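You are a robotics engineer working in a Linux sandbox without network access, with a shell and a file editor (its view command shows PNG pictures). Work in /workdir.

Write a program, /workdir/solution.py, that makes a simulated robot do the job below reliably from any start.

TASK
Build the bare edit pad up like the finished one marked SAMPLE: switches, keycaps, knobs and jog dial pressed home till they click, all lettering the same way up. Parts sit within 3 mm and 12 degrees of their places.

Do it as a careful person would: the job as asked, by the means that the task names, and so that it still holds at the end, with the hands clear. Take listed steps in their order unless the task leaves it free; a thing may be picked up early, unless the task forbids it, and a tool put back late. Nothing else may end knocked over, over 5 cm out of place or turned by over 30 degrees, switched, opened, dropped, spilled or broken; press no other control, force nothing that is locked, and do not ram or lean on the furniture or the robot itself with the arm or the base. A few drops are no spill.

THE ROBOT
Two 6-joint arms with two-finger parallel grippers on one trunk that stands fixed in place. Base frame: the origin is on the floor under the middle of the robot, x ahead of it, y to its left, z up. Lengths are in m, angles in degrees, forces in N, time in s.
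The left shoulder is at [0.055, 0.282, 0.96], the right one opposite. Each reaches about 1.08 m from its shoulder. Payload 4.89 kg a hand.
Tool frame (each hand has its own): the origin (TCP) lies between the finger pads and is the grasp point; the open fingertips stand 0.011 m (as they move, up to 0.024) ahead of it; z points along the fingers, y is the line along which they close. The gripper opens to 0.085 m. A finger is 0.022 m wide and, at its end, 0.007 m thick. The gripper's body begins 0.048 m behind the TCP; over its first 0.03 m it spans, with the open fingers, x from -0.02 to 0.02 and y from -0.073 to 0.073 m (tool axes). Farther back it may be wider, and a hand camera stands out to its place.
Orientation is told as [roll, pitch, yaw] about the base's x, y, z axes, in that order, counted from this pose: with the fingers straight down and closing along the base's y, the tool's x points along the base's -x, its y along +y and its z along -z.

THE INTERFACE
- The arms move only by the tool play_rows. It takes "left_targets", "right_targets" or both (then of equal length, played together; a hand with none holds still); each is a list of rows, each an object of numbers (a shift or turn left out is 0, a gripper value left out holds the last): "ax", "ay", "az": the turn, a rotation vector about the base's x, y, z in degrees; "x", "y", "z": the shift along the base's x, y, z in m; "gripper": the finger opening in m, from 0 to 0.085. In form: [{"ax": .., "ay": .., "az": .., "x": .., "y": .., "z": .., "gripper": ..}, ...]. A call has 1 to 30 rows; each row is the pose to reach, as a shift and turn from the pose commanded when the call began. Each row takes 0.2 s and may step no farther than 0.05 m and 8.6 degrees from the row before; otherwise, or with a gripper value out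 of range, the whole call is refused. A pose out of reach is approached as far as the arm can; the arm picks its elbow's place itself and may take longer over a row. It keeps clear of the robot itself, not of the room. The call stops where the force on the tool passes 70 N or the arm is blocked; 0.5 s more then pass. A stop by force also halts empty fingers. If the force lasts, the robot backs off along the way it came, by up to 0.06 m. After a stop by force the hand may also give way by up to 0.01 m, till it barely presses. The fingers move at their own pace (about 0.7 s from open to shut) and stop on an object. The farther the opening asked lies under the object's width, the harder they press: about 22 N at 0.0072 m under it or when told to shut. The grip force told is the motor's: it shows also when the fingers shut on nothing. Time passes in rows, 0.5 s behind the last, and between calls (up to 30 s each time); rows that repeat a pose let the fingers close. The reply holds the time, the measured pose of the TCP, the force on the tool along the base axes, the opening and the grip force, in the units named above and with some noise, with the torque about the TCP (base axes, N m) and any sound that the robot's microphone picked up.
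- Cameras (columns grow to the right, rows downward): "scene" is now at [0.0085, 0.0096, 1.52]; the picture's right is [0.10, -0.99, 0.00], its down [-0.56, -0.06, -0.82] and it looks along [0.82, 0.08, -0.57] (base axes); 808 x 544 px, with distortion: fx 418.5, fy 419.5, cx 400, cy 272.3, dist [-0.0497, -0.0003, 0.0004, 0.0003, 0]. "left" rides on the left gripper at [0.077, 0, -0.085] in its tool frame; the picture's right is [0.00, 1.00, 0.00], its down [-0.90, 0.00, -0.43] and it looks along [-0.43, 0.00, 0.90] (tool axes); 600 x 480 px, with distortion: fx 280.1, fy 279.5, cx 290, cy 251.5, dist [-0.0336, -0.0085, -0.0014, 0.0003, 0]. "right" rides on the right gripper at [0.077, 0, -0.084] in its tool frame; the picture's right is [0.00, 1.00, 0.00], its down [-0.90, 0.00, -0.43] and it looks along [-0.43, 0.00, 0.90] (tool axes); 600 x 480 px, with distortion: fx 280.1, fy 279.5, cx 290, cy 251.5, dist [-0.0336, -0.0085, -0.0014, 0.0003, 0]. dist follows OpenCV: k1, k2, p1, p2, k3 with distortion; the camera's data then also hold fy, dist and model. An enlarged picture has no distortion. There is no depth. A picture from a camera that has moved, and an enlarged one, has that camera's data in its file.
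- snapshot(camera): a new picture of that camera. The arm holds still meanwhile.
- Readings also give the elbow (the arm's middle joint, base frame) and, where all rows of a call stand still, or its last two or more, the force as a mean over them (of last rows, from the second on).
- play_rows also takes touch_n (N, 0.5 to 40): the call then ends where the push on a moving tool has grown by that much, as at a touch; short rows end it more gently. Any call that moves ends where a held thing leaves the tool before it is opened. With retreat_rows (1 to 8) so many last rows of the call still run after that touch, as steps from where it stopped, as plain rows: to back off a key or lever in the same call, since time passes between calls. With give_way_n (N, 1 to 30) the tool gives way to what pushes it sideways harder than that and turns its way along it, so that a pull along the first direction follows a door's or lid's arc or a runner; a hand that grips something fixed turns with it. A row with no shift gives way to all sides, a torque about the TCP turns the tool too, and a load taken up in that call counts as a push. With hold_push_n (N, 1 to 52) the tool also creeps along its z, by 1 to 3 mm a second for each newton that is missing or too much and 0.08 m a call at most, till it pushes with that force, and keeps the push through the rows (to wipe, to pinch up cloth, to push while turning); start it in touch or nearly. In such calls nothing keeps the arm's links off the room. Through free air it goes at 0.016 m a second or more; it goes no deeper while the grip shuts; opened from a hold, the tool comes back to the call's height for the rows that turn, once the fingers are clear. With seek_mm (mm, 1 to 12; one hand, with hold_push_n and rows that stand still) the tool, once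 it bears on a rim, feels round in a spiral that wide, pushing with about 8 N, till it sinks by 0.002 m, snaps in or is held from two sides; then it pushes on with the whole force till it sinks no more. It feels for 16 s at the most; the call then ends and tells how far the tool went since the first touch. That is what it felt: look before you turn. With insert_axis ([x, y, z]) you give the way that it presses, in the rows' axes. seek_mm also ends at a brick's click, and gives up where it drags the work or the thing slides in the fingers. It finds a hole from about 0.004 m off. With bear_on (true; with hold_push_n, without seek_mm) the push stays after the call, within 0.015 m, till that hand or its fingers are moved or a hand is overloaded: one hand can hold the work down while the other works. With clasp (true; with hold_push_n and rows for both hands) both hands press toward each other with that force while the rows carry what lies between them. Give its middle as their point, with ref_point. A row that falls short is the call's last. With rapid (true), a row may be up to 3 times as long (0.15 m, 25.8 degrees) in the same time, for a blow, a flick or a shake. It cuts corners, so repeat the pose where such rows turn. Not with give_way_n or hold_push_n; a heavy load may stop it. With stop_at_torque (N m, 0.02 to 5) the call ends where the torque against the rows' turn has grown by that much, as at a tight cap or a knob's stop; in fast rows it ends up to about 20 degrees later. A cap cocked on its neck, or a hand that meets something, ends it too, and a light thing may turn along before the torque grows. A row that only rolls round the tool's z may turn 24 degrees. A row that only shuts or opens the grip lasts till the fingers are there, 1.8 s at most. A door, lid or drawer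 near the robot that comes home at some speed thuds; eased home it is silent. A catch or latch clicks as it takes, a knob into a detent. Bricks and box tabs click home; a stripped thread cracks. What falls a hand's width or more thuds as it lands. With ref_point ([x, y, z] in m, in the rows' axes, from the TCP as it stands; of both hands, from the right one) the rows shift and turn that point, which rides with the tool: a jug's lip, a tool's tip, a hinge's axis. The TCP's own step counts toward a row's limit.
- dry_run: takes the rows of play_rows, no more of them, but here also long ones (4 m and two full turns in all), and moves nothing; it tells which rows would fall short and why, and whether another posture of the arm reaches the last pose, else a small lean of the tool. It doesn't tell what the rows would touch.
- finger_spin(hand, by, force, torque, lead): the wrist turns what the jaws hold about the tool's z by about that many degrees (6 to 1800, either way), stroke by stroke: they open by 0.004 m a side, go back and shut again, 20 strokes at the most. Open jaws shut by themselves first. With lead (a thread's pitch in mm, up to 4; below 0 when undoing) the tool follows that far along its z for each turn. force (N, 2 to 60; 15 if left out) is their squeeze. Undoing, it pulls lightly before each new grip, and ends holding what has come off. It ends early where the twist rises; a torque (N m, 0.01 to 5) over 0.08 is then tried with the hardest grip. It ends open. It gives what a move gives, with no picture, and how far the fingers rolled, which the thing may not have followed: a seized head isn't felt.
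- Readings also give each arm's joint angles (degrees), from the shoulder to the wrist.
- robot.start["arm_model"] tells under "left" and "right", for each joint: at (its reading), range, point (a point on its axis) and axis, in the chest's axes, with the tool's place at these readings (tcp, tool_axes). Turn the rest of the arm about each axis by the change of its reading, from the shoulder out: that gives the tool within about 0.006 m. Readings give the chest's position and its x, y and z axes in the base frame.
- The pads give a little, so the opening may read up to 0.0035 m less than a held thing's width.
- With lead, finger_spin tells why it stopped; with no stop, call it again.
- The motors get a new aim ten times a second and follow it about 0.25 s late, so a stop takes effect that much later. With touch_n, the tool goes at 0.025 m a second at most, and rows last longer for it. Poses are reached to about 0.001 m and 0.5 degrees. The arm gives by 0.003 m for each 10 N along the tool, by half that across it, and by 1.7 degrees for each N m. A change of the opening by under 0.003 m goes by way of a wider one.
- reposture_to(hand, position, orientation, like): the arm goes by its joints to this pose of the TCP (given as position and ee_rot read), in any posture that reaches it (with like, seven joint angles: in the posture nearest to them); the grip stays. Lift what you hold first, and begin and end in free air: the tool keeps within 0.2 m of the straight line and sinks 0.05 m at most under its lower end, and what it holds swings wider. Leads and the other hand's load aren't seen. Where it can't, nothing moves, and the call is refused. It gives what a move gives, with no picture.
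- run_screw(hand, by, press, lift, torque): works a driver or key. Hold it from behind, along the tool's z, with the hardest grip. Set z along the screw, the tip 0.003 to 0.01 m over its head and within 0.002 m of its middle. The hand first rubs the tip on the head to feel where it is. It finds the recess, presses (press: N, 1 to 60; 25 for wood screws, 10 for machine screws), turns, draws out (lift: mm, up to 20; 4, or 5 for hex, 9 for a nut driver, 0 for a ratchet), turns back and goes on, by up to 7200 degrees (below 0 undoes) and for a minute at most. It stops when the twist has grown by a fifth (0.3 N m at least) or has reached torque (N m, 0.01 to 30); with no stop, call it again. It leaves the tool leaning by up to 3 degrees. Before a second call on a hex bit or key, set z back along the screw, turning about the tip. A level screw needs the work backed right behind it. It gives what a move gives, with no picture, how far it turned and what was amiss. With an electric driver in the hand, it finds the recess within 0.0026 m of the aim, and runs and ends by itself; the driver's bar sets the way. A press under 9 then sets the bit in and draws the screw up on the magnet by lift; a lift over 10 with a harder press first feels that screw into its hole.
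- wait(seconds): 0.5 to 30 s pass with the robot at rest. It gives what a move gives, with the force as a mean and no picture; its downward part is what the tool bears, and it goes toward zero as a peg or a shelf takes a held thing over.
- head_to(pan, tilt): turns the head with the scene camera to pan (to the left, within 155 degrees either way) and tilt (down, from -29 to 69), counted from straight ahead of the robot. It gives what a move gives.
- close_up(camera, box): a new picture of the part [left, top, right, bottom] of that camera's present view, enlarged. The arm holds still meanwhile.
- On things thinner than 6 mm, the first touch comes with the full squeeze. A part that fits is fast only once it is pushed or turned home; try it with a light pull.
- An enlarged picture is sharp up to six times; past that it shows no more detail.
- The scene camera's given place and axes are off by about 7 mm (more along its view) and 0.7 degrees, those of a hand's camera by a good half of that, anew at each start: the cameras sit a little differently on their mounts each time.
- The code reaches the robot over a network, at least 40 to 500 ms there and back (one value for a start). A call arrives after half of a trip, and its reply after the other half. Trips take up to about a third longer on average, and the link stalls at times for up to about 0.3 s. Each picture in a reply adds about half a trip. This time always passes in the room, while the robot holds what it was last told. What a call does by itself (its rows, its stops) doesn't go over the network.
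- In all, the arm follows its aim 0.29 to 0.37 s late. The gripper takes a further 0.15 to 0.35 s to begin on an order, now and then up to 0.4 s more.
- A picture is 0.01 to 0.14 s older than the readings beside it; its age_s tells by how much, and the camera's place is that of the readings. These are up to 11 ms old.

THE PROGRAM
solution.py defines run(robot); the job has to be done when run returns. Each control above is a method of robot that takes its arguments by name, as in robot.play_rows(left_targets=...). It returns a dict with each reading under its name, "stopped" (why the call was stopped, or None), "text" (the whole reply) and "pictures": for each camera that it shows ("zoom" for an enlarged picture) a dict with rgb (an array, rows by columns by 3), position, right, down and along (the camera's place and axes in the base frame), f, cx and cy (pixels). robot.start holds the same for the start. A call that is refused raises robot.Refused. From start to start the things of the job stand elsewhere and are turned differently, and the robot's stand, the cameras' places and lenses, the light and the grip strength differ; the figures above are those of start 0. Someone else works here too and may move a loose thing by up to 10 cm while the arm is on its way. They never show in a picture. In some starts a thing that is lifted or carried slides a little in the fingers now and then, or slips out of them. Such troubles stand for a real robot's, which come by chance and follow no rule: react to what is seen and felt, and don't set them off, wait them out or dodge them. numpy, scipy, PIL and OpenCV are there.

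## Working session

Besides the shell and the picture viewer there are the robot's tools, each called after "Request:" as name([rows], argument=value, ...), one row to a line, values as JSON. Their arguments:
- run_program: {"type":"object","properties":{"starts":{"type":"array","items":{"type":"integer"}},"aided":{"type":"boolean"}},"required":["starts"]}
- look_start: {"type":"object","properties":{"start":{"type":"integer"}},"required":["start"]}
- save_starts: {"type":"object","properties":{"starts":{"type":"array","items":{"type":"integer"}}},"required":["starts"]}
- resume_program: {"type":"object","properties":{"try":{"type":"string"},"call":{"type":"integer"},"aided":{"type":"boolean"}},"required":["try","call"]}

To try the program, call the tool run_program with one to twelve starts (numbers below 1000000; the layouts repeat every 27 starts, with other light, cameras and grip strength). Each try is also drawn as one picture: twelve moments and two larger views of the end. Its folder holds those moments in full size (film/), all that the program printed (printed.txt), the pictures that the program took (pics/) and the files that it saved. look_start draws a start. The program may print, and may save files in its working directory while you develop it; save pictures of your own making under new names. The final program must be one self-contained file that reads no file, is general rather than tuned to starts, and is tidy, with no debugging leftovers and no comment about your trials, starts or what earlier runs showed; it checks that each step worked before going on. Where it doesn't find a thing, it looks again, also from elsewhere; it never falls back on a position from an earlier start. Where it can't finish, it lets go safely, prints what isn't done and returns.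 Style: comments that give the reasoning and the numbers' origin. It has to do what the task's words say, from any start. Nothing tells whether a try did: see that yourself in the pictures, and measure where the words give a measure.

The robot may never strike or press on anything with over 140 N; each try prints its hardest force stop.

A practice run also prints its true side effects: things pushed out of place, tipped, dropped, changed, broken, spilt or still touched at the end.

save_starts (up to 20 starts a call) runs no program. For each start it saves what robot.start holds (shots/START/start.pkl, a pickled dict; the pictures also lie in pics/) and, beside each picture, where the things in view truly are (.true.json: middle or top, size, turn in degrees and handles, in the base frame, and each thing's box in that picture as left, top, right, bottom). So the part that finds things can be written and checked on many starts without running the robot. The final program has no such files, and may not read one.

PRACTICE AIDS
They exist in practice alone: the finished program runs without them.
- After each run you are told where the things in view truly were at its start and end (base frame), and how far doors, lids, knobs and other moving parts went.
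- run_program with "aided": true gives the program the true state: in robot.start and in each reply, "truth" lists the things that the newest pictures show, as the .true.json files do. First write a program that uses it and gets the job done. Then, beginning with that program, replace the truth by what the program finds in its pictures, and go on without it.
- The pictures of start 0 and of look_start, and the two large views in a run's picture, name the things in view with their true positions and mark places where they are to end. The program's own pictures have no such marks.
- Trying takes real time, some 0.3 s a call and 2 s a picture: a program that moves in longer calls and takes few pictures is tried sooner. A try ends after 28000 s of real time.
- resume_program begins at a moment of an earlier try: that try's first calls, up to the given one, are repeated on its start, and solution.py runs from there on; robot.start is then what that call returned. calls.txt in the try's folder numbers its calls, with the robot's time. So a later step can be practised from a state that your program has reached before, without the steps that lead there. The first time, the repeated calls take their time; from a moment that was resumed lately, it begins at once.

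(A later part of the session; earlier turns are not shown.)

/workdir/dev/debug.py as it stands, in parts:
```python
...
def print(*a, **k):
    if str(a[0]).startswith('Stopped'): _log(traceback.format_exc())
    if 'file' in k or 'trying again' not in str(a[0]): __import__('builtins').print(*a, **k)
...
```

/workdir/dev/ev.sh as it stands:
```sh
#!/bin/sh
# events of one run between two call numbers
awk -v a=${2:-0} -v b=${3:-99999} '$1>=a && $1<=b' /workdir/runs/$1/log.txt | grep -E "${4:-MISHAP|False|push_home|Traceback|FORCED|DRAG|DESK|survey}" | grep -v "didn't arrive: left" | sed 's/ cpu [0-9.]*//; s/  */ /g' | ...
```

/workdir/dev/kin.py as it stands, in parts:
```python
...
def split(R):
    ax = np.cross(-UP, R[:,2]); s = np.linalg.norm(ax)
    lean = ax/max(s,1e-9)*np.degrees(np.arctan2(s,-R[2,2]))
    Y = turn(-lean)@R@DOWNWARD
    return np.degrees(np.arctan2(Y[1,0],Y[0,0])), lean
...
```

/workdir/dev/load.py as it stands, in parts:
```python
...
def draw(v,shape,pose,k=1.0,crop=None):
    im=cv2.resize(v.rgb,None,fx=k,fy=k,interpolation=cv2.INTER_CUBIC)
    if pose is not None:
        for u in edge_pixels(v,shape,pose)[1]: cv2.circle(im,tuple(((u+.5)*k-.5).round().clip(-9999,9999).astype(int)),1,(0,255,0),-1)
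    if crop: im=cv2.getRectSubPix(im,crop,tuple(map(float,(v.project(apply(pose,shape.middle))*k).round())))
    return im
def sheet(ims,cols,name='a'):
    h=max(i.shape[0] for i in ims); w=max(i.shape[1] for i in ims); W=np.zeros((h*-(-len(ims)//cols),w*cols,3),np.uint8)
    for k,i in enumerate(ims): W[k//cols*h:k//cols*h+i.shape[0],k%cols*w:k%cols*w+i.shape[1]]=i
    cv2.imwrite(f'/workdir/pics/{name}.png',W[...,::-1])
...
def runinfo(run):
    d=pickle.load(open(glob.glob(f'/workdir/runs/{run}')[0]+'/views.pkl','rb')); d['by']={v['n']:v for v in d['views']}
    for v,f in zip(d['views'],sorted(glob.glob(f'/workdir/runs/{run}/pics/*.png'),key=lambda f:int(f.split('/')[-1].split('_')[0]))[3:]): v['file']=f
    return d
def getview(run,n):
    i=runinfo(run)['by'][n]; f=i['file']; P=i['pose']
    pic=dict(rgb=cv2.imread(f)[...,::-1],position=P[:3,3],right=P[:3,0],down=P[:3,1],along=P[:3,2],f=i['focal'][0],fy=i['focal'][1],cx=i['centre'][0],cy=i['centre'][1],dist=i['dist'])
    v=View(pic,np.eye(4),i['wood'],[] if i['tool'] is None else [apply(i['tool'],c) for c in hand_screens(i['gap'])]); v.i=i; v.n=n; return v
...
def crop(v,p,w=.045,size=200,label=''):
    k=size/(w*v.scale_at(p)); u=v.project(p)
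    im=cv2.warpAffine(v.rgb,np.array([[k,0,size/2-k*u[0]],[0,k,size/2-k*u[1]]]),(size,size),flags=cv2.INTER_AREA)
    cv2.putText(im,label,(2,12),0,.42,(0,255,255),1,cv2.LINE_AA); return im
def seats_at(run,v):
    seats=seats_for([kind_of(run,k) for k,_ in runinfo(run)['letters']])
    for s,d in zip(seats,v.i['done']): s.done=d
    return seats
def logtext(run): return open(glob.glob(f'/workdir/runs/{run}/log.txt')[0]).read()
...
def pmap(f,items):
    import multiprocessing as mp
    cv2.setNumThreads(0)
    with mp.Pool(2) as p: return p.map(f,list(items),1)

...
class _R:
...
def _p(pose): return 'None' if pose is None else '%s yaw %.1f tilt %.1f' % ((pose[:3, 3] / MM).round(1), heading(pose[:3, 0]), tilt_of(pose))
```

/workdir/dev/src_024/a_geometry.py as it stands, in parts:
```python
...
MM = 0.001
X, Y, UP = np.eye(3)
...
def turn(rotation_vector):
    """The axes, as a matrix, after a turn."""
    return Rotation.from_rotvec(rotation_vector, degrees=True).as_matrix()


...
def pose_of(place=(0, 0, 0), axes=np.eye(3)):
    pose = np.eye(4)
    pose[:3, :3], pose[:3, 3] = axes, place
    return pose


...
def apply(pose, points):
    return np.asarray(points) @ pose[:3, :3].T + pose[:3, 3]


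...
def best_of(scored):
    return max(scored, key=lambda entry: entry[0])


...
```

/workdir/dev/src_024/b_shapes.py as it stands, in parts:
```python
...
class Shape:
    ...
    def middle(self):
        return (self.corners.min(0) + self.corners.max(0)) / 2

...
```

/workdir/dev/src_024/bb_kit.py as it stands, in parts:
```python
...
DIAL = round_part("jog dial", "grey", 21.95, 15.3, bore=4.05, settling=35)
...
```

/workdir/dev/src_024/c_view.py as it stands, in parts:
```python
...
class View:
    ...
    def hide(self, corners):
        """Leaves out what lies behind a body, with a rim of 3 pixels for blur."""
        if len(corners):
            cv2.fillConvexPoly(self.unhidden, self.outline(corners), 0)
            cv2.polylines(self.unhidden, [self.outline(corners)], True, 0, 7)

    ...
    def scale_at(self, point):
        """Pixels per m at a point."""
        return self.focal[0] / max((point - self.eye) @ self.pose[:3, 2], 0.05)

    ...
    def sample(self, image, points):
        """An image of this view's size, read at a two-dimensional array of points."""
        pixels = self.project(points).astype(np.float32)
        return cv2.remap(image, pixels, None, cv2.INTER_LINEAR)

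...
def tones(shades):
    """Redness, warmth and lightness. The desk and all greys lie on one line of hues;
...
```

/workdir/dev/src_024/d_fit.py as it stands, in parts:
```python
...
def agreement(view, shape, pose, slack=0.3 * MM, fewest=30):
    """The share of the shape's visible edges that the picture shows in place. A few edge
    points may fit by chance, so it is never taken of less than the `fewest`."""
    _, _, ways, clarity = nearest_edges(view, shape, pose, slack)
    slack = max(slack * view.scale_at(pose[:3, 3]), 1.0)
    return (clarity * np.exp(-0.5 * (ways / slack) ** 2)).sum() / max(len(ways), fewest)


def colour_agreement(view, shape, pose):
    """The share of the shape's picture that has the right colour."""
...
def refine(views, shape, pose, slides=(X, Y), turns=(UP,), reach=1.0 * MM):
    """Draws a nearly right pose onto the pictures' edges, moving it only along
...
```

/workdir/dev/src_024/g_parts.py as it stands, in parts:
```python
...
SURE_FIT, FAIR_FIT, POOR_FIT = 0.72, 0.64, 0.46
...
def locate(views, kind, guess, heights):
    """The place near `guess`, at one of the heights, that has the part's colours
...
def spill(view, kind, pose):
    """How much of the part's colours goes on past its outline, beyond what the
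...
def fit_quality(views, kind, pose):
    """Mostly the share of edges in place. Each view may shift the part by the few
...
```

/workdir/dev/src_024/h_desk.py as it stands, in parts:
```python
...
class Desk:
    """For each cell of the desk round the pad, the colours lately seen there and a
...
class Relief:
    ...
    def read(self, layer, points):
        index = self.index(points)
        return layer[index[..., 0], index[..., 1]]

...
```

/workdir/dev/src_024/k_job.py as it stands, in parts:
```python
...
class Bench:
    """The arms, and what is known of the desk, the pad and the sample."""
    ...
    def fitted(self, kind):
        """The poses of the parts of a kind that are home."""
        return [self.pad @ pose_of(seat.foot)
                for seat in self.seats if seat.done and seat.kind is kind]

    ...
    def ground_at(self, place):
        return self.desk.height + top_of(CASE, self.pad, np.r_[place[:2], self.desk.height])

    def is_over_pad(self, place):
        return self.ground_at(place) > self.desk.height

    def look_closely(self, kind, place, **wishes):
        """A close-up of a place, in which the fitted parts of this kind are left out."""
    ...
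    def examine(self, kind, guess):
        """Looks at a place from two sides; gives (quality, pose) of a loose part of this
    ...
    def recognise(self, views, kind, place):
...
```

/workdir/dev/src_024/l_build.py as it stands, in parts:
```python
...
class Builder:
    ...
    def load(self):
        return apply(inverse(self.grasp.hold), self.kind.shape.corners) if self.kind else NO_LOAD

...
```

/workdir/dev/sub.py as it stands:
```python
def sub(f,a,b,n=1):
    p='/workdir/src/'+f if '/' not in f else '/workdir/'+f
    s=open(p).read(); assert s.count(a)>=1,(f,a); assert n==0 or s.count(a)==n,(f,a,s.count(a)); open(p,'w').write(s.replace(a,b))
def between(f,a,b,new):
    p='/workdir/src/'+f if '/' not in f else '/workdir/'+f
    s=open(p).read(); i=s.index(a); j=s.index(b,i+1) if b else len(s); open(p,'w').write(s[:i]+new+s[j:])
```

Request:
run_program(starts=[26,136,133,9,14,3], aided=true)

```text
start 26: the program ran to its end; ended at 2221 s after 1236 calls; force stops 0; side effects: none; picture: runs/024_start26/film.png
truly, at the start (base frame, m): bare edit pad middle [0.895, 0.1, 0.798], turned -90.0 degrees; key switch middle [0.994, 0.171, 0.787], turned -119.0 degrees; rec keycap middle [0.896, -0.029, 0.786], turned -117.0 degrees; key switch middle [0.804, 0.203, 0.787], turned 34.0 degrees; play keycap middle [0.832, -0.046, 0.786], turned -69.0 degrees; key switch middle [0.802, 0.163, 0.787], turned 151.0 degrees; stop keycap middle [0.798, 0.03, 0.786], turned 67.0 degrees; key switch middle [0.982, 0.061, 0.787], turned -171.0 degrees; loop keycap middle [0.805, 0.08, 0.786], turned -128.0 degrees; key switch middle [0.784, 0.493, 0.787], turned -44.0 degrees; undo keycap middle [0.83, -0.182, 0.786], turned 168.0 degrees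; key switch middle [0.784, 0.407, 0.787], turned 50.0 degrees; mark keycap middle [0.825, -0.278, 0.786], turned 134.0 degrees; key switch middle [0.869, 0.471, 0.787], turned 109.0 degrees; solo keycap middle [0.811, -0.091, 0.786], turned -168.0 degrees; key switch middle [0.896, 0.408, 0.787], turned 93.0 degrees
truly, at the end (base frame, m): bare edit pad middle [0.875, 0.122, 0.798], turned -90.0 degrees; key switch middle [0.895, 0.196, 0.807], turned -90.0 degrees; rec keycap middle [0.855, 0.196, 0.817], turned -90.0 degrees; play keycap middle [0.855, 0.173, 0.817], turned -90.0 degrees; stop keycap middle [0.855, 0.15, 0.817], turned -90.0 degrees; loop keycap middle [0.855, 0.127, 0.817], turned -90.0 degrees; key switch middle [0.855, 0.196, 0.807], turned 0.0 degrees; undo keycap middle [0.895, 0.196, 0.817], turned -90.0 degrees; mark keycap middle [0.895, 0.173, 0.817], turned -90.0 degrees; solo keycap middle [0.895, 0.15, 0.817], turned -90.0 degrees; save keycap middle [0.895, 0.127, 0.817], turned -91.0 degrees; small pad knob middle [0.903, 0.086, 0.814], turned -32.0 degrees; small pad knob middle [0.903, 0.048, 0.814], turned 168.0 degrees; jog dial middle [0.857, 0.067, 0.814], turned -180.0 degrees; f two piano key middle [0.637, -0.567, 0.67], turned to -0.0 degrees (shut 0.0, open 3.0); e two piano key middle [0.638, -0.548, 0.67], turned to -0.0 degrees (shut 0.0, open 3.0)
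truly, parts that move: f two piano key turns from 0 (shut) to 3 (open) degrees: -0 at the start, -0 to -0 on the way, -0 at the end; e two piano key turns from 0 (shut) to 3 (open) degrees: -0 at the start, -0 to -0 on the way, -0 at the end
The pad is built up.

start 136: the program ran to its end; ended at 1734 s after 1174 calls; force stops 0; side effects: none; picture: runs/024_start136/film.png
truly, at the start (base frame, m): bare edit pad middle [0.795, 0.1, 0.798], turned -90.0 degrees; key switch middle [0.71, 0.091, 0.787], turned -81.0 degrees; rec keycap middle [0.688, 0.199, 0.786], turned -14.0 degrees; key switch middle [0.715, 0.143, 0.787], turned 170.0 degrees; play keycap middle [0.717, -0.074, 0.786], turned -14.0 degrees; key switch middle [0.692, 0.259, 0.787], turned 11.0 degrees; stop keycap middle [0.771, -0.058, 0.786], turned 27.0 degrees; key switch middle [0.678, 0.391, 0.787], turned 29.0 degrees; loop keycap middle [0.69, -0.03, 0.786], turned -77.0 degrees; key switch middle [0.661, 0.097, 0.787], turned -129.0 degrees; undo keycap middle [0.751, -0.247, 0.786], turned 97.0 degrees; key switch middle [0.874, 0.17, 0.787], turned -152.0 degrees; mark keycap middle [0.716, 0.011, 0.786], turned 123.0 degrees; key switch middle [0.865, 0.351, 0.787], turned 93.0 degrees; solo keycap middle [0.693, 0.048, 0.786], turned -91.0 degrees; key switch middle [0.746, 0.469, 0.787], turned -166.0 degrees
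truly, at the end (base frame, m): bare edit pad middle [0.794, 0.1, 0.798], turned -90.0 degrees; key switch middle [0.814, 0.174, 0.807], turned -90.0 degrees; rec keycap middle [0.774, 0.174, 0.817], turned -90.0 degrees; play keycap middle [0.774, 0.151, 0.817], turned -90.0 degrees; stop keycap middle [0.774, 0.128, 0.817], turned -89.0 degrees; loop keycap middle [0.774, 0.105, 0.817], turned -90.0 degrees; key switch middle [0.774, 0.105, 0.807], turned -180.0 degrees; undo keycap middle [0.814, 0.174, 0.817], turned -90.0 degrees; mark keycap middle [0.814, 0.151, 0.817], turned -90.0 degrees; key switch middle [0.774, 0.174, 0.807], turned 90.0 degrees; solo keycap middle [0.814, 0.128, 0.817], turned -90.0 degrees; save keycap middle [0.814, 0.105, 0.817], turned -90.0 degrees; small pad knob middle [0.824, 0.026, 0.814], turned -105.0 degrees; small pad knob middle [0.823, 0.064, 0.814], turned -152.0 degrees; jog dial middle [0.777, 0.045, 0.814], turned -86.0 degrees; f two piano key middle [0.537, -0.567, 0.67], turned to -0.0 degrees (shut 0.0, open 3.0)
truly, parts that move: f two piano key turns from 0 (shut) to 3 (open) degrees: -0 at the start, -0 to -0 on the way, -0 at the end
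The pad is built up.

start 133: the program ran to its end; ended at 1543 s after 1029 calls; force stops 0; side effects: none; picture: runs/024_start133/film.png
truly, at the start (base frame, m): bare edit pad middle [0.814, 0.095, 0.798], turned -177.0 degrees; key switch middle [0.902, 0.323, 0.787], turned -168.0 degrees; rec keycap middle [0.798, -0.062, 0.786], turned -89.0 degrees; key switch middle [0.852, 0.402, 0.787], turned -127.0 degrees; play keycap middle [0.817, -0.006, 0.786], turned 163.0 degrees; key switch middle [0.721, 0.32, 0.787], turned 43.0 degrees; stop keycap middle [0.778, -0.22, 0.786], turned -77.0 degrees; key switch middle [0.744, -0.126, 0.787], turned 27.0 degrees; loop keycap middle [0.819, -0.11, 0.786], turned -73.0 degrees; key switch middle [0.721, 0.229, 0.787], turned 63.0 degrees; undo keycap middle [0.716, -0.024, 0.786], turned 179.0 degrees; key switch middle [0.878, 0.181, 0.787], turned 126.0 degrees; mark keycap middle [0.933, -0.355, 0.786], turned -16.0 degrees; key switch middle [0.759, -0.007, 0.787], turned -84.0 degrees; solo keycap middle [0.93, 0.01, 0.786], turned 171.0 degrees; key switch middle [0.863, -0.009, 0.787], turned 52.0 degrees
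truly, at the end (base frame, m): bare edit pad middle [0.814, 0.095, 0.798], turned -177.0 degrees; rec keycap middle [0.887, 0.118, 0.817], turned -177.0 degrees; key switch middle [0.864, 0.117, 0.807], turned -177.0 degrees; play keycap middle [0.864, 0.117, 0.817], turned -177.0 degrees; stop keycap middle [0.841, 0.116, 0.817], turned -177.0 degrees; key switch middle [0.818, 0.115, 0.807], turned -177.0 degrees; loop keycap middle [0.818, 0.115, 0.817], turned -177.0 degrees; key switch middle [0.843, 0.076, 0.807], turned 93.0 degrees; undo keycap middle [0.889, 0.078, 0.817], turned -177.0 degrees; key switch middle [0.82, 0.075, 0.807], turned 93.0 degrees; mark keycap middle [0.866, 0.077, 0.817], turned -177.0 degrees; key switch middle [0.889, 0.078, 0.807], turned -87.0 degrees; solo keycap middle [0.843, 0.076, 0.817], turned -177.0 degrees; key switch middle [0.866, 0.077, 0.807], turned 93.0 degrees; save keycap middle [0.82, 0.075, 0.817], turned -177.0 degrees; small pad knob middle [0.779, 0.064, 0.814], turned 120.0 degrees
The pad is built up.

start 9: the program ran to its end; ended at 3386 s after 2144 calls; force stops 0; side effects: pad cap1 on the floor; picture: runs/024_start9/film.png
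truly, at the start (base frame, m): bare edit pad middle [0.795, 0.05, 0.798], turned -90.0 degrees; key switch middle [0.694, 0.048, 0.787], turned 133.0 degrees; rec keycap middle [0.889, -0.015, 0.786], turned -40.0 degrees; key switch middle [0.888, 0.283, 0.787], turned -90.0 degrees; play keycap middle [0.704, -0.203, 0.786], turned 37.0 degrees; key switch middle [0.852, 0.346, 0.787], turned -137.0 degrees; stop keycap middle [0.773, -0.231, 0.786], turned -74.0 degrees; key switch middle [0.688, -0.039, 0.787], turned -66.0 degrees; loop keycap middle [0.688, 0.105, 0.786], turned 101.0 degrees; key switch middle [0.698, 0.148, 0.787], turned 174.0 degrees; undo keycap middle [0.755, -0.306, 0.786], turned 15.0 degrees; key switch middle [0.709, 0.398, 0.787], turned -124.0 degrees; mark keycap middle [0.76, -0.188, 0.786], turned 6.0 degrees; key switch middle [0.85, 0.278, 0.787], turned -13.0 degrees; solo keycap middle [0.693, -0.11, 0.786], turned -124.0 degrees; key switch middle [0.757, -0.084, 0.787], turned 41.0 degrees
truly, at the end (base frame, m): bare edit pad middle [0.795, 0.05, 0.798], turned -90.0 degrees; rec keycap middle [0.775, 0.124, 0.817], turned -90.0 degrees; key switch middle [0.815, 0.055, 0.807], turned -180.0 degrees; play keycap middle [0.454, 0.706, 0.006], turned -84.0 degrees; stop keycap middle [0.775, 0.078, 0.817], turned -90.0 degrees; key switch middle [0.775, 0.055, 0.807], turned -91.0 degrees; loop keycap middle [0.775, 0.055, 0.817], turned -90.0 degrees; key switch middle [0.775, 0.101, 0.807], turned 89.0 degrees; undo keycap middle [0.815, 0.124, 0.817], turned -90.0 degrees; key switch middle [0.775, 0.078, 0.807], turned 180.0 degrees; mark keycap middle [0.815, 0.101, 0.817], turned -90.0 degrees; key switch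 middle [0.815, 0.078, 0.807], turned -90.0 degrees; solo keycap middle [0.815, 0.078, 0.817], turned -90.0 degrees; save keycap middle [0.815, 0.055, 0.817], turned -90.0 degrees; small pad knob middle [0.823, -0.024, 0.814], turned -21.0 degrees; small pad knob middle [0.823, 0.014, 0.814], turned -149.0 degrees
truly, parts that move: tape stop key slides from 0 (shut) to 3 (open) mm: -0 at the start, -0 to -0 on the way, -0 at the end; c two piano key turns from 0 (shut) to 3 (open) degrees: -0 at the start, -0 to -0 on the way, -0 at the end; drop key slides from 0 (shut) to 2 (open) mm: -0 at the start, -0 to -0 on the way, -0 at the end; record key slides from 0 (shut) to 2 (open) mm: -0 at the start, -0 to -0 on the way, -0 at the end; monitor volume knob turns from -140 (shut) to 140 (open) degrees: 20 at the start, 20 to 20 on the way, 20 at the end; loop key slides from 0 (shut) to 2 (open) mm: -0 at the start, -0 to -0 on the way, -0 at the end; read key slides from 0 (shut) to 2 (open) mm: -0 at the start, -0 to -0 on the way, -0 at the end; arm key slides from 0 (shut) to 2 (open) mm: -0 at the start, -0 to -0 on the way, -0 at the end
Not done: green keycap

start 14: the program ran to its end; ended at 2558 s after 1798 calls; force stops 0; side effects: pad cap3 on the floor; picture: runs/024_start14/film.png
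truly, at the start (base frame, m): bare edit pad middle [0.895, 0.1, 0.798], turned -90.0 degrees; key switch middle [0.907, 0.266, 0.787], turned -107.0 degrees; rec keycap middle [0.831, -0.055, 0.786], turned -97.0 degrees; key switch middle [0.787, 0.297, 0.787], turned -65.0 degrees; play keycap middle [0.786, -0.223, 0.786], turned 95.0 degrees; key switch middle [0.774, 0.387, 0.787], turned 32.0 degrees; stop keycap middle [0.833, -0.185, 0.786], turned 114.0 degrees; key switch middle [0.943, 0.226, 0.787], turned 28.0 degrees; loop keycap middle [0.806, 0.078, 0.786], turned 142.0 degrees; key switch middle [0.807, 0.183, 0.787], turned -145.0 degrees; undo keycap middle [0.773, -0.007, 0.786], turned -173.0 degrees; key switch middle [0.875, 0.431, 0.787], turned -101.0 degrees; mark keycap middle [0.991, -0.01, 0.786], turned -133.0 degrees; key switch middle [0.767, 0.189, 0.787], turned 106.0 degrees; solo keycap middle [0.786, -0.103, 0.786], turned -63.0 degrees; key switch middle [0.981, 0.37, 0.787], turned -49.0 degrees
truly, at the end (base frame, m): bare edit pad middle [0.895, 0.1, 0.798], turned -90.0 degrees; rec keycap middle [0.874, 0.174, 0.817], turned -90.0 degrees; key switch middle [0.874, 0.174, 0.807], turned -90.0 degrees; play keycap middle [0.875, 0.151, 0.817], turned -90.0 degrees; key switch middle [0.915, 0.105, 0.807], turned 90.0 degrees; stop keycap middle [0.875, 0.128, 0.817], turned -91.0 degrees; key switch middle [0.875, 0.105, 0.807], turned 0.0 degrees; loop keycap middle [0.381, 0.186, 0.006], turned -88.0 degrees; key switch middle [0.914, 0.174, 0.807], turned 180.0 degrees; undo keycap middle [0.914, 0.174, 0.817], turned -90.0 degrees; key switch middle [0.915, 0.128, 0.807], turned 180.0 degrees; mark keycap middle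 [0.915, 0.151, 0.817], turned -90.0 degrees; key switch middle [0.875, 0.128, 0.807], turned -180.0 degrees; solo keycap middle [0.915, 0.128, 0.817], turned -90.0 degrees; save keycap middle [0.915, 0.105, 0.817], turned -90.0 degrees; small pad knob middle [0.924, 0.064, 0.814], turned 147.0 degrees
truly, parts that move: f two piano key turns from 0 (shut) to 3 (open) degrees: -0 at the start, -0 to -0 on the way, -0 at the end; e two piano key turns from 0 (shut) to 3 (open) degrees: -0 at the start, -0 to -0 on the way, -0 at the end; test key slides from 0 (shut) to 2 (open) mm: -0 at the start, -0 to -0 on the way, -0 at the end; tape forward key slides from 0 (shut) to 3 (open) mm: -0 at the start, -0 to -0 on the way, -0 at the end; tape stop key slides from 0 (shut) to 3 (open) mm: -0 at the start, -0 to -0 on the way, -0 at the end; tape play key slides from 0 (shut) to 3 (open) mm: -0 at the start, -0 to -0 on the way, -0 at the end; tape rewind key slides from 0 (shut) to 3 (open) mm: -0 at the start, -0 to -0 on the way, -0 at the end; synth power switch turns from -14 (shut) to 14 (open) degrees: 14 at the start, 14 to 14 on the way, 14 at the end
Not done: yellow keycap

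start 3: the program ran to its end; ended at 1447 s after 1047 calls; force stops 0; side effects: none; picture: runs/024_start3/film.png
truly, at the start (base frame, m): bare edit pad middle [0.895, 0.2, 0.798], turned -90.0 degrees; key switch middle [0.786, 0.513, 0.787], turned -167.0 degrees; rec keycap middle [0.984, 0.224, 0.786], turned 61.0 degrees; key switch middle [0.976, 0.522, 0.787], turned -121.0 degrees; play keycap middle [0.829, 0.015, 0.786], turned 125.0 degrees; key switch middle [0.778, 0.151, 0.787], turned 29.0 degrees; stop keycap middle [0.838, -0.074, 0.786], turned -148.0 degrees; key switch middle [0.939, 0.373, 0.787], turned -118.0 degrees; loop keycap middle [0.78, 0.014, 0.786], turned -36.0 degrees; key switch middle [0.906, 0.323, 0.787], turned -165.0 degrees; undo keycap middle [0.769, -0.027, 0.786], turned 78.0 degrees; key switch middle [0.926, 0.414, 0.787], turned 180.0 degrees; mark keycap middle [0.887, -0.167, 0.786], turned 50.0 degrees; key switch middle [0.773, 0.437, 0.787], turned 36.0 degrees; solo keycap middle [0.816, 0.153, 0.786], turned -158.0 degrees; key switch middle [0.974, 0.338, 0.787], turned 176.0 degrees
truly, at the end (base frame, m): bare edit pad middle [0.894, 0.2, 0.798], turned -90.0 degrees; rec keycap middle [0.874, 0.274, 0.817], turned -89.0 degrees; play keycap middle [0.874, 0.251, 0.817], turned -90.0 degrees; stop keycap middle [0.874, 0.228, 0.817], turned -90.0 degrees; loop keycap middle [0.874, 0.205, 0.817], turned -89.0 degrees; undo keycap middle [0.914, 0.274, 0.817], turned -90.0 degrees; mark keycap middle [0.914, 0.251, 0.817], turned -90.0 degrees; key switch middle [0.874, 0.274, 0.807], turned 0.0 degrees; solo keycap middle [0.914, 0.228, 0.817], turned -90.0 degrees;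 key switch middle [0.914, 0.274, 0.807], turned -180.0 degrees; save keycap middle [0.914, 0.205, 0.817], turned -90.0 degrees; small pad knob middle [0.923, 0.164, 0.814], turned -161.0 degrees; small pad knob middle [0.924, 0.126, 0.814], turned -20.0 degrees; jog dial middle [0.877, 0.145, 0.814], turned 74.0 degrees; b two piano key middle [0.637, -0.542, 0.67], turned to -0.0 degrees (shut 0.0, open 3.0); c three piano key middle [0.638, -0.561, 0.67], turned to -0.0 degrees (shut 0.0, open 3.0)
truly, parts that move: b two piano key turns from 0 (shut) to 3 (open) degrees: -0 at the start, -0 to -0 on the way, -0 at the end; c three piano key turns from 0 (shut) to 3 (open) degrees: -0 at the start, -0 to -0 on the way, -0 at the end
The pad is built up.
```

```bash
cd /workdir; for r in 26 136 133 9 14 3; do echo "== $r"; dev/ev.sh 024_start$r 0 99999 'FORCED|MISHAP|False|Traceback|thud|DRAG' 120 | head -24; done
```

```text
== 26
 76 139 ! play_rows ['heard: thud']
 77 141 FORCED DROP switch [846.9 130.5 976.1]
 107 199 FORCED DROP switch [891.3 187. 834.2]
 408 738 MISHAP the hand was stopped on its way down
 487 870 grasp blue keycap right DRAG [-41.6 24. 0. ] slant 0 lean 0 tip [-0. -0. 11.4] stretch 0.702 roll 37 clash 0.0
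 813 1454 MISHAP the hand was stopped on its way down
 892 1584 FORCED DROP knob [929.7 202.7 837.8]
 971 1727 FORCED DROP knob [915.4 118.3 838.1]
1031 1847 FORCED DROP knob [903.9 48.5 841.7]
1114 2011 FORCED DROP knob [904. 47.6 840.6]
== 136
 121 173 MISHAP it is no longer where it was
 249 358 FORCED DROP switch [788. 152.7 830.8]
 317 476 FORCED DROP switch [845.5 205.5 827.6]
 625 914 FORCED DROP red keycap [766.1 177. 842.2]
 785 1159 FORCED DROP knob [818.5 221.4 836.3]
 856 1261 MISHAP the hand was stopped on its way down
 956 1408 MISHAP the move was refused: row 1 steps farther than a row can; nothing moved
 987 1458 FORCED DROP jog dial [779.3 45.9 840.2]
1038 1541 MISHAP the hand was stopped on its way down
1054 1569 MISHAP the hand was stopped on its way down
1072 1597 MISHAP the hand was stopped on its way down
1082 1607 grasp jog dial left DRAG [-30. 0. 0.] slant 0 lean 1 tip [-0. -0. 17.5] stretch 0.710 roll 91 clash 0.0
== 133
 184 275 FORCED DROP switch [806.6 40.9 830.2]
 404 608 FORCED DROP switch [817.5 113.6 833.9]
 467 706 grasp orange keycap right DRAG [-26. -15. 0.] slant 25 lean 25 tip [ 6.2 6.6 15.6] stretch 0.680 roll 36 clash 
 579 880 grasp white keycap right DRAG [-24. 41.6 0. ] slant 5 lean 5 tip [-2.6 -9.6 12.2] stretch 0.792 roll 74 clash 0
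 666 1020 FORCED DROP green keycap [851.2 87. 837.9]
 837 1279 FORCED DROP yellow keycap [780.1 -79.7 814.4]
== 9
 74 116 MISHAP the arm didn't arrive: stopped in row 12 (left hand): the held thing left the tool; the commanded pose is
 224 332 FORCED DROP switch [814. 53.9 833.1]
 271 404 MISHAP the fingers didn't close on its sides
 421 622 MISHAP the move was refused: row 1 steps farther than a row can; nothing moved
 628 941 grasp white keycap left DRAG [-41.6 24. 0. ] slant 15 lean 15 tip [ 9.5 -1.6 14. ] stretch 0.789 roll 150 clash
 730 1093 ! play_rows ['heard: thud']
 731 1095 FORCED DROP green keycap [775.7 102.2 845.8]
 868 1322 SEAT 13 green keycap False
1025 1566 FORCED DROP knob [810. 92.6 836.7]
1140 1748 FORCED DROP jog dial [789. 103.8 837.2]
1421 2210 SEAT 18 jog dial False
1585 2480 SEAT 13 green keycap False
1926 3028 SEAT 13 green keycap False
2096 3320 SEAT 13 green keycap False
== 14
 106 148 FORCED DROP switch [933.3 202.1 828.9]
 362 481 grasp switch left DRAG [26. 15. 0.] slant 0 lean 90 tip [-7.8 0. 7.6] stretch 0.749 roll 139 clash 0.0
 724 1004 FORCED DROP yellow keycap [862.8 100.9 839.9]
 765 1058 FORCED DROP yellow keycap [852.4 120.8 838.7]
 802 1115 ! play_rows ['heard: thud, thud, thud']
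 803 1117 FORCED DROP yellow keycap [807.8 189.9 822.1]
1044 1474 SEAT 15 yellow keycap False
1458 2087 SEAT 15 yellow keycap False
1760 2517 SEAT 15 yellow keycap False
== 3
 203 269 FORCED DROP switch [959. 482.2 818.1]
 506 714 FORCED DROP orange keycap [871.9 136.2 832.3]
 660 916 FORCED DROP red keycap [957.8 235.2 838.1]
 679 942 grasp red keycap left DRAG [ 7.5 13. 0. ] slant 15 lean 15 tip [-2.4 -9.3 14. ] stretch 0.779 roll 121 clash 0.
 746 1037 MISHAP it has slid in the fingers
 939 1307 FORCED DROP knob [922.6 125.6 842.3]
```

```bash
cd /workdir && dev/ev.sh 024_start136 945 958 '.' 170; dev/ev.sh 024_start9 410 423 '.' 170; echo; dev/ev.sh 024_start9 715 740 '.' 170; echo;  dev/ev.sh 024_start14 790 810 '.' 170; head -3 runs/024_start14/calls.txt | cut -c1-200; grep -E " 11(0[5-9]|1[0-9])\.[0-9]" runs/024_start14/calls.txt | cut -c1-220
```

```text
 946 1392 id jog dial [942, 946] [849.6 268. 787.2] -> jog dial q 0.84 [849.6 267.7 779.5] yaw -0.8 tilt 0.0
 946 1392 grasp jog dial left cost 0.0 seat slant 0 lean 0 tip [0. 0. 1.5] stretch 0.698 roll 1 clash 0.0
 951 1402 settle [-0.2 0.4 -0.8] -> [0.1 0.2 0.3] 1 rot [ 0.2 0.1 -0.1]
 952 1404 settle [-0.2 -0.3 0.1] -> [-0.2 -0.3 0.1] 0 rot [ 0.2 0.1 -0.1]
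 954 1407 picked jog dial gap 42.2
 955 1408 ! play_rows stopped in row 3 (left hand): the held thing left the tool; the comman []
 956 1408 MISHAP the move was refused: row 1 steps farther than a row can; nothing moved
 415 614 settle [ 0.3 -0.9 0.1] -> [-0.7 0. 0.5] 3 rot [ 0.2 0.2 -0. ]
 417 617 settle [0.3 0.9 0.8] -> [ 0.3 -0.3 -0.3] 1 rot [ 0.2 0.2 -0. ]
 419 620 picked switch gap 15.5
 420 622 ! play_rows stopped in row 8 (left hand): the held thing left the tool; the comman []
 421 622 MISHAP the move was refused: row 1 steps farther than a row can; nothing moved

 719 1070 id green keycap [715, 719] [ 704.3 -203.8 786.2] -> green keycap q 0.91 [ 704.1 -203.2 780.6] yaw 37.9 tilt 0.0 0.88 0.25 0.50 0.17
 719 1070 grasp green keycap left cost 0.0 seat slant 0 lean 0 tip [-0. 0. 1.5] stretch 0.791 roll 73 clash 0.0
 725 1084 settle [-0.9 -0.1 0.6] -> [ 0.2 -0. -0.4] 2 rot [-0.2 0.1 0.1]
 726 1085 settle [ 0.3 -0.3 0.5] -> [ 0.3 -0.3 0.5] 0 rot [-0.2 0.1 0.1]
 728 1088 picked green keycap gap 17.5
 730 1093 ! play_rows ['heard: thud']
 731 1095 FORCED DROP green keycap [775.7 102.2 845.8]
 737 1102 truth play keycap [454. 706. 6.] -84.0 0

 792 1095 id yellow keycap [788, 792] [809.7 149.4 791.6] -> yellow keycap q 0.89 [804.1 147.4 788.9] yaw -158.0 tilt 92.0 0.17 0.21 0.11 0.36
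 792 1095 grasp yellow keycap left cost 7.0 DESK tilt 32 slant 20 lean 72 tip [3.6 0. 3.6] stretch 0.766 roll 27 clash 0.0
 796 1105 settle [ 0.3 -0.4 0.4] -> [ 0.3 -0.4 0.4] 0 rot [-0. -0.2 -0.3]
 798 1108 settle [-1.1 -0.3 0.5] -> [ 0. -0.2 -0.4] 1 rot [-0. -0.2 -0.3]
 800 1110 picked yellow keycap gap 18.3
 802 1115 ! play_rows ['heard: thud, thud, thud']
 803 1117 FORCED DROP yellow keycap [807.8 189.9 822.1]
 809 1124 truth loop keycap [381. 186. 6.] -88.0 0
 810 1124 nothing yellow keycap [809.3 149.5 788.7]
1 2.4 s play_rows
2 4.7 s play_rows
3 5.9 s head_to
796 1105.3 s play_rows
797 1106.8 s play_rows
798 1107.7 s play_rows
799 1109.5 s play_rows
800 1110.4 s play_rows
801 1113.6 s play_rows
802 1115.2 s play_rows
803 1116.9 s play_rows
804 1117.8 s play_rows
805 1119.4 s play_rows
```

```bash
cd /workdir && dev/ev.sh 024_start9 1140 1800 'truth jog|id jog.*q 0.[4-9]|grasp jog|SEAT|survey' 170 | head -20; dev/ev.sh 024_start9 1140 1421 'nothing' 170 | awk '{printf "%s %s %s; ", $1, $6, $7}'; echo; dev/ev.sh 024_start26 395 425 'id |grasp|MISHAP|truth| pad ' 150;  dev/ev.sh 024_start26 800 830 'id |grasp|MISHAP|truth| pad ' 150
```

```text
1150 1761 truth jog dial [797. 162. 800.] 155.0 41
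1159 1773 id jog dial [1155, 1159] [761.3 92.5 788.2] -> jog dial q 0.45 [762.1 95.3 826.4] yaw -0.9 tilt 90.0
1159 1773 id jog dial [1155, 1159] [789.8 103. 817.3] -> jog dial q 0.45 [761.9 94.5 826.4] yaw -0.6 tilt 90.0
1171 1791 id jog dial [1167, 1171] [926.6 210.5 788.2] -> jog dial q 0.43 [918.7 206.9 802.3] yaw 22.0 tilt 90.0
1179 1802 id jog dial [1175, 1179] [929.6 291.5 788.2] -> orange keycap q 0.53 [925. 294.8 791.9] yaw -128.2 tilt 180.0 0.12 0.11 0.14 0.11
1187 1815 id jog dial [1183, 1187] [826.1 53. 797.2] -> jog dial q 0.46 [821.8 65.3 823.4] yaw 148.5 tilt 84.5
1187 1815 id jog dial [1183, 1187] [827.6 56. 817.3] -> jog dial q 0.48 [821.9 66.6 824.3] yaw 152.2 tilt 84.5
1196 1828 survey
1220 1878 id jog dial [1216, 1220] [925.9 210.3 788.2] -> white keycap q 0.40 [928.8 222.9 790.8] yaw 15.2 tilt 105.0 0.25 0.10 0.20 0.18
1228 1889 id jog dial [1224, 1228] [928.9 289.8 788.2] -> white keycap q 0.55 [930.5 291.4 791.9] yaw -128.0 tilt 180.0 0.22 0.20 0.25 0.15
1244 1916 id jog dial [1240, 1244] [759.4 103.8 797.2] -> jog dial q 0.42 [783.6 114.3 806.3] yaw 79.5 tilt 94.0
1244 1916 id jog dial [1240, 1244] [760.9 94.8 817.3] -> jog dial q 0.41 [764.1 87.2 823.2] yaw 43.7 tilt 65.2
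1252 1932 id jog dial [1248, 1252] [823.9 49.8 800.2] -> jog dial q 0.46 [823.1 67. 809.6] yaw -18.0 tilt 93.8
1252 1932 id jog dial [1248, 1252] [817.9 43.8 817.3] -> jog dial q 0.49 [823. 67.1 810.9] yaw 80.9 tilt 93.2
1260 1948 id jog dial [1256, 1260] [1018.9 444.3 809.2] -> jog dial q 0.40 [1039.3 437.8 802.3] yaw 166.0 tilt 90.0
1285 1980 survey
1364 2112 id jog dial [1360, 1364] [822.5 48.2 806.2] -> jog dial q 0.44 [824. 61.6 826.4] yaw -89.6 tilt 90.0
1364 2112 id jog dial [1360, 1364] [827. 49.7 817.3] -> jog dial q 0.44 [822.3 67.3 810.3] yaw -85.1 tilt 92.8
1373 2134 id jog dial [1369, 1373] [929. 289.7 788.2] -> white keycap q 0.57 [931.2 291.4 791.9] yaw -127.9 tilt 180.0 0.17 0.13 0.18 0.11
1401 2178 id jog dial [1397, 1401] [930.5 291.2 788.2] -> white keycap q 0.51 [931.5 292.8 791.9] yaw -126.2 tilt 180.0 0.24 0.29 0.19 0.27
1151 [777.8 -5.2; 1159 [789.8 103.; 1163 [824.6 449.; 1171 [929.6 212.; 1179 [926.6 284.; 1187 [827.6 56.; 1204 [777.8 -5.2; 1212 [789.8 103.; 1220 [925.9 208.8; 1228 [925.9 286.8; 1236 [781.9 -16.2; 1244 [760.9 94.8; 1252 [817.9 43.8; 1260 [1000.9 436.8; 1268 [799.9 157.8; 1276 [742.9 208.8; 1324 [777.8 -5.2; 1332 [789.8 103.; 1340 [923. 208.7; 1348 [770. -22.3; 1356 [764. 100.7; 1364 [827. 49.7; 1373 [926. 283.7; 1381 [1019. 238.7; 1389 [1004. 241.7; 1393 [1007. 493.7; 1401 [941. 295.7; 1409 [797. 157.7; 1417 [1013. 214.7; 1421 [ 950.; 
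 395 708 id switch [391, 395] [783.8 407.2 790.1] -> switch q 0.86 [784.3 407.4 779.7] yaw 50.0 tilt 0.0
 395 708 grasp switch left cost 0.0 seat slant 0 lean 0 tip [0. 0. 6.4] stretch 0.619 roll 40 clash 0.0
 407 734 truth key switch [855. 151. 843.] 90.0 0
 407 734 pad 407 True 0.75 moved [-0.4 -0.3 0. ] -0.10
 408 738 MISHAP the hand was stopped on its way down
 416 751 truth key switch [834. -4. 788.] 90.0 0
 421 757 id switch [417, 421] [865.7 140.1 802.1] -> switch q 0.89 [866.7 140.8 803.8] yaw 38.1 tilt 0.0
 421 757 id switch [417, 421] [855.2 150.6 813.8] -> switch q 0.89 [866.7 140.8 803.8] yaw 38.1 tilt 0.0
 422 757 pad 422 True 0.74 moved [0.3 0.4 0. ] 0.00
 422 757 grasp switch left cost 0.0 seat slant 0 lean 0 tip [-0. -0. 6.4] stretch 0.752 roll -42 clash 0.0
 804 1434 truth stop keycap [855. 150. 817.] -90.0 0
 809 1440 id yellow keycap [805, 809] [803.3 80.2 785.4] -> yellow keycap q 0.98 [804.4 79.7 779.7] yaw -128.5 tilt 0.0 0.77 0.24 0.49 0.24
 809 1440 grasp yellow keycap left cost 1.1 seat slant 0 lean 0 tip [ 4. -0. 1.5] stretch 0.712 roll 67 clash 3.4
 813 1454 MISHAP the hand was stopped on its way down
 822 1464 id yellow keycap [818, 822] [804.4 79.7 785.4] -> yellow keycap q 0.98 [804.7 79.6 779.7] yaw -127.7 tilt 0.0 0.79 0.24 0.50 0.25
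 822 1464 grasp yellow keycap left cost 3.1 DESK tilt 0 slant 0 lean 0 tip [-0. -2. 1.5] stretch 0.711 roll -23 clash 2.7
```

```bash
cd /workdir && export OMP_NUM_THREADS=1; dev/ev.sh 024_start9 1140 2300 'truth jog|id jog.*\[(79|80).\.. 1[56]|grasp jog|SEAT 18' 170; cat > /tmp/v.py <<'EOF'
exec(open('/workdir/dev/load.py').read())
run='024_start9'; p=np.array([797,162,800])*MM
L=logtext(run); m=[m for m in re.finditer(r'id jog dial \[(\d+), (\d+)\].*jog dial q 0.[6-9]',L)][0]
sheet([crop(getview(run,n),p,.12,300,str(n)) for n in (1150,1155,1264,1268,1405,1409,int(m[1]),int(m[2]))],4)
EOF
python /tmp/v.py
```

```text
1150 1761 truth jog dial [797. 162. 800.] 155.0 41
1421 2210 SEAT 18 jog dial False
1695 2668 id jog dial [1691, 1695] [801.5 147.2 788.2] -> jog dial q 0.70 [797.5 156.4 794.5] yaw 96.1 tilt 40.8
1695 2668 id jog dial [1691, 1695] [806. 142.7 817.3] -> jog dial q 0.70 [797.5 156.4 794.5] yaw 96.6 tilt 40.8
1695 2668 grasp jog dial left cost 5.2 DESK tilt 0 slant 5 lean 46 tip [-1.3 0. 5.9] stretch 0.686 roll -76 clash 0.8
1715 2703 truth jog dial [856. 261. 787.] 146.0 0
1720 2708 grasp jog dial left cost 0.0 seat slant 0 lean 0 tip [ 0. -0. 1.5] stretch 0.706 roll -0 clash 0.0
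1756 2764 SEAT 18 jog dial True
1759 2767 truth jog dial [777. -5. 814.] 115.0 0
```

View /workdir/pics/a.png

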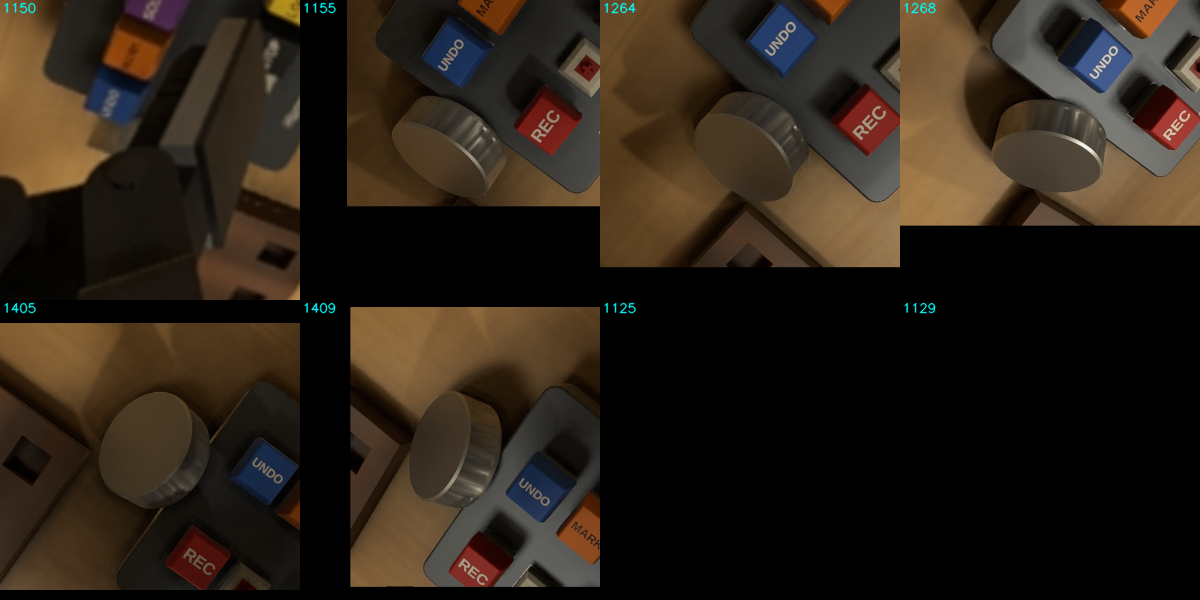

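```bash
cd /workdir && export OMP_NUM_THREADS=1; dev/ev.sh 024_start9 1268 1268 'id' 170;  dev/ev.sh 024_start9 1409 1409 'id' 170; cat > /tmp/v.py <<'EOF'
exec(open('/workdir/dev/load.py').read())
run='024_start9'; p0=pose_of(np.array([797.5,156.4,794.5])*MM,turn(UP*96)@turn(Y*40.8))
for a,c in ((1264,1268),(1405,1409),(1691,1695)):
    vs=[getview(run,a),getview(run,c)]; p=refine(vs,DIAL.shape,p0,(X,Y,UP),(X,Y,UP))
    print(_p(p),np.array([(agreement(v,DIAL.shape,p),colour_agreement(v,DIAL.shape,p),spill(v,DIAL,p)) for v in vs]).ravel(),fit_quality(vs,DIAL,p))
    print([np.array(tones(v.sample(np.float32(v.shades-v.wood),apply(p,UP*.015)[None,None])[0,0])) for v in vs], locate(vs,DIAL,np.array([.8,.158,.79]),.7877+np.arange(0,46,3)*MM))
EOF
python /tmp/v.py
```

```text
1268 1960 id jog dial [1264, 1268] [802.9 132.3 833.2] -> jog dial q 0.37 [800.5 147.6 826.4] yaw -90.1 tilt 90.0
1409 2190 id jog dial [1405, 1409] [804.5 142.7 833.2] -> jog dial q 0.31 [814.3 131.4 826.4] yaw 82.6 tilt 90.0
[797.5 157.  793.7] yaw 95.8 tilt 41.2 [0.77 0.45 0.26 0.88 0.87 0.1 ] 0.7437501940694651
[array([ 0.  , -0.09, -0.63], dtype=float32), array([-0.  , -0.32, -0.41], dtype=float32)] (0.31292963, array([0.79, 0.16, 0.79]))
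[797.6 156.3 794.2] yaw 85.4 tilt 41.0 [0.84 0.44 0.1  0.9  0.79 0.25] 0.7648478223939318
[array([-0.02, -0.12, -0.56], dtype=float32), array([ 0.02, -0.27, -0.7 ], dtype=float32)] (0.3161515, array([0.8 , 0.14, 0.83]))
[797.5 156.4 794.5] yaw 95.8 tilt 40.8 [0.81 0.72 0.2  0.88 0.69 0.12] 0.7500167689440268
[array([ 0. , -0.2, -0.5], dtype=float32), array([ 0.01, -0.19, -0.64], dtype=float32)] (0.37365997, array([0.8 , 0.15, 0.79]))
```

```bash
cd /workdir && export OMP_NUM_THREADS=1; cat > /tmp/t7.py <<'EOF'
exec(open('/workdir/dev/sub.py').read())
between('k_job.py','    def examine(self','        if pose is None:\n            return 0, None\n        middle','''    def examine(self, kind, guess):
        """Looks at a place from two sides; gives (quality, pose) of a loose part of this
        kind there. The colours may lead to a shadow beside the part, and on the dark pad
        they may miss its black side altogether; then the shape is tried at the guess itself."""
        views, heights = [], self.desk.height + kind.shape.middle[2] + np.arange(0, 46, 3) * MM
        place = guess = np.r_[guess[:2], self.ground_at(guess) + kind.shape.middle[2]]
        for _ in range(2):
            views.append(self.look_closely(kind, place, other_eyes=[view.eye for view in views],
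                                           arm=self.arm if views else None))
            score, place = locate(views, kind, place, heights if views[1:] else [place[2]])
            if score < 0.12:  # hardly a trace of its colours
                if not self.is_over_pad(guess):
                    return 0, None
                place = guess
        fits = [self.recognise(views, kind, place)]
        if fits[0][0] < SURE_FIT:
            fits.append(self.recognise(views, kind, guess + UP * kind.stroke / 2))
        quality, pose = best_of(fits)
''')
EOF
python /tmp/t7.py; cat > /tmp/v.py <<'EOF'
exec(open('/workdir/dev/load.py').read())
def one(c):
    run,name,a,n,g=c; i=runinfo(run)['by'][n]; vs=[getview(run,a),getview(run,n)]
    b=Bench(_R()); b.pad=i['pad']; b.sample=runinfo(run)['sample']; b.seats=seats_at(run,vs[1]); b.desk=Desk(b.pad,b.sample)
    k=[s.kind for s in b.seats if s.kind.name==name][0]; g=np.r_[g[:2],b.ground_at(g)+k.shape.middle[2]+k.stroke/2]
    for v in vs:
        for home in b.fitted(k): v.hide(apply(home,k.shape.corners))
    q,pose=b.recognise(vs,k,g)
    if pose is not None:
        im=draw(vs[1],k.shape,pose,3000/vs[1].scale_at(pose[:3,3]),(220,220)); cv2.putText(im,'%s %d q%.2f %s'%(run[1:3]+run[-3:],n,q,name[:5]),(2,12),0,.42,(0,255,255),1); return im
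C={}
for d in sorted(glob.glob('runs/02[234]*')):
    run=os.path.basename(d)
    for m in re.finditer(r'id (.*?) \[(\d+), (\d+)\].*\n.*nothing \1 \[(.*?)\]',logtext(run)):
        g=np.array(m[4].split(),float)*MM; C[run,m[1],*(g[:2]/.02).round()]=(run,m[1],int(m[2]),int(m[3]),g)
print(len(C),flush=True)
ims=[i for i in pmap(one,C.values()) if i is not None]; print(len(ims)); sheet(ims,6)
EOF
time python /tmp/v.py
```

```text
162
2
real	5m0.852s
user	9m48.564s
sys	0m3.356s
```

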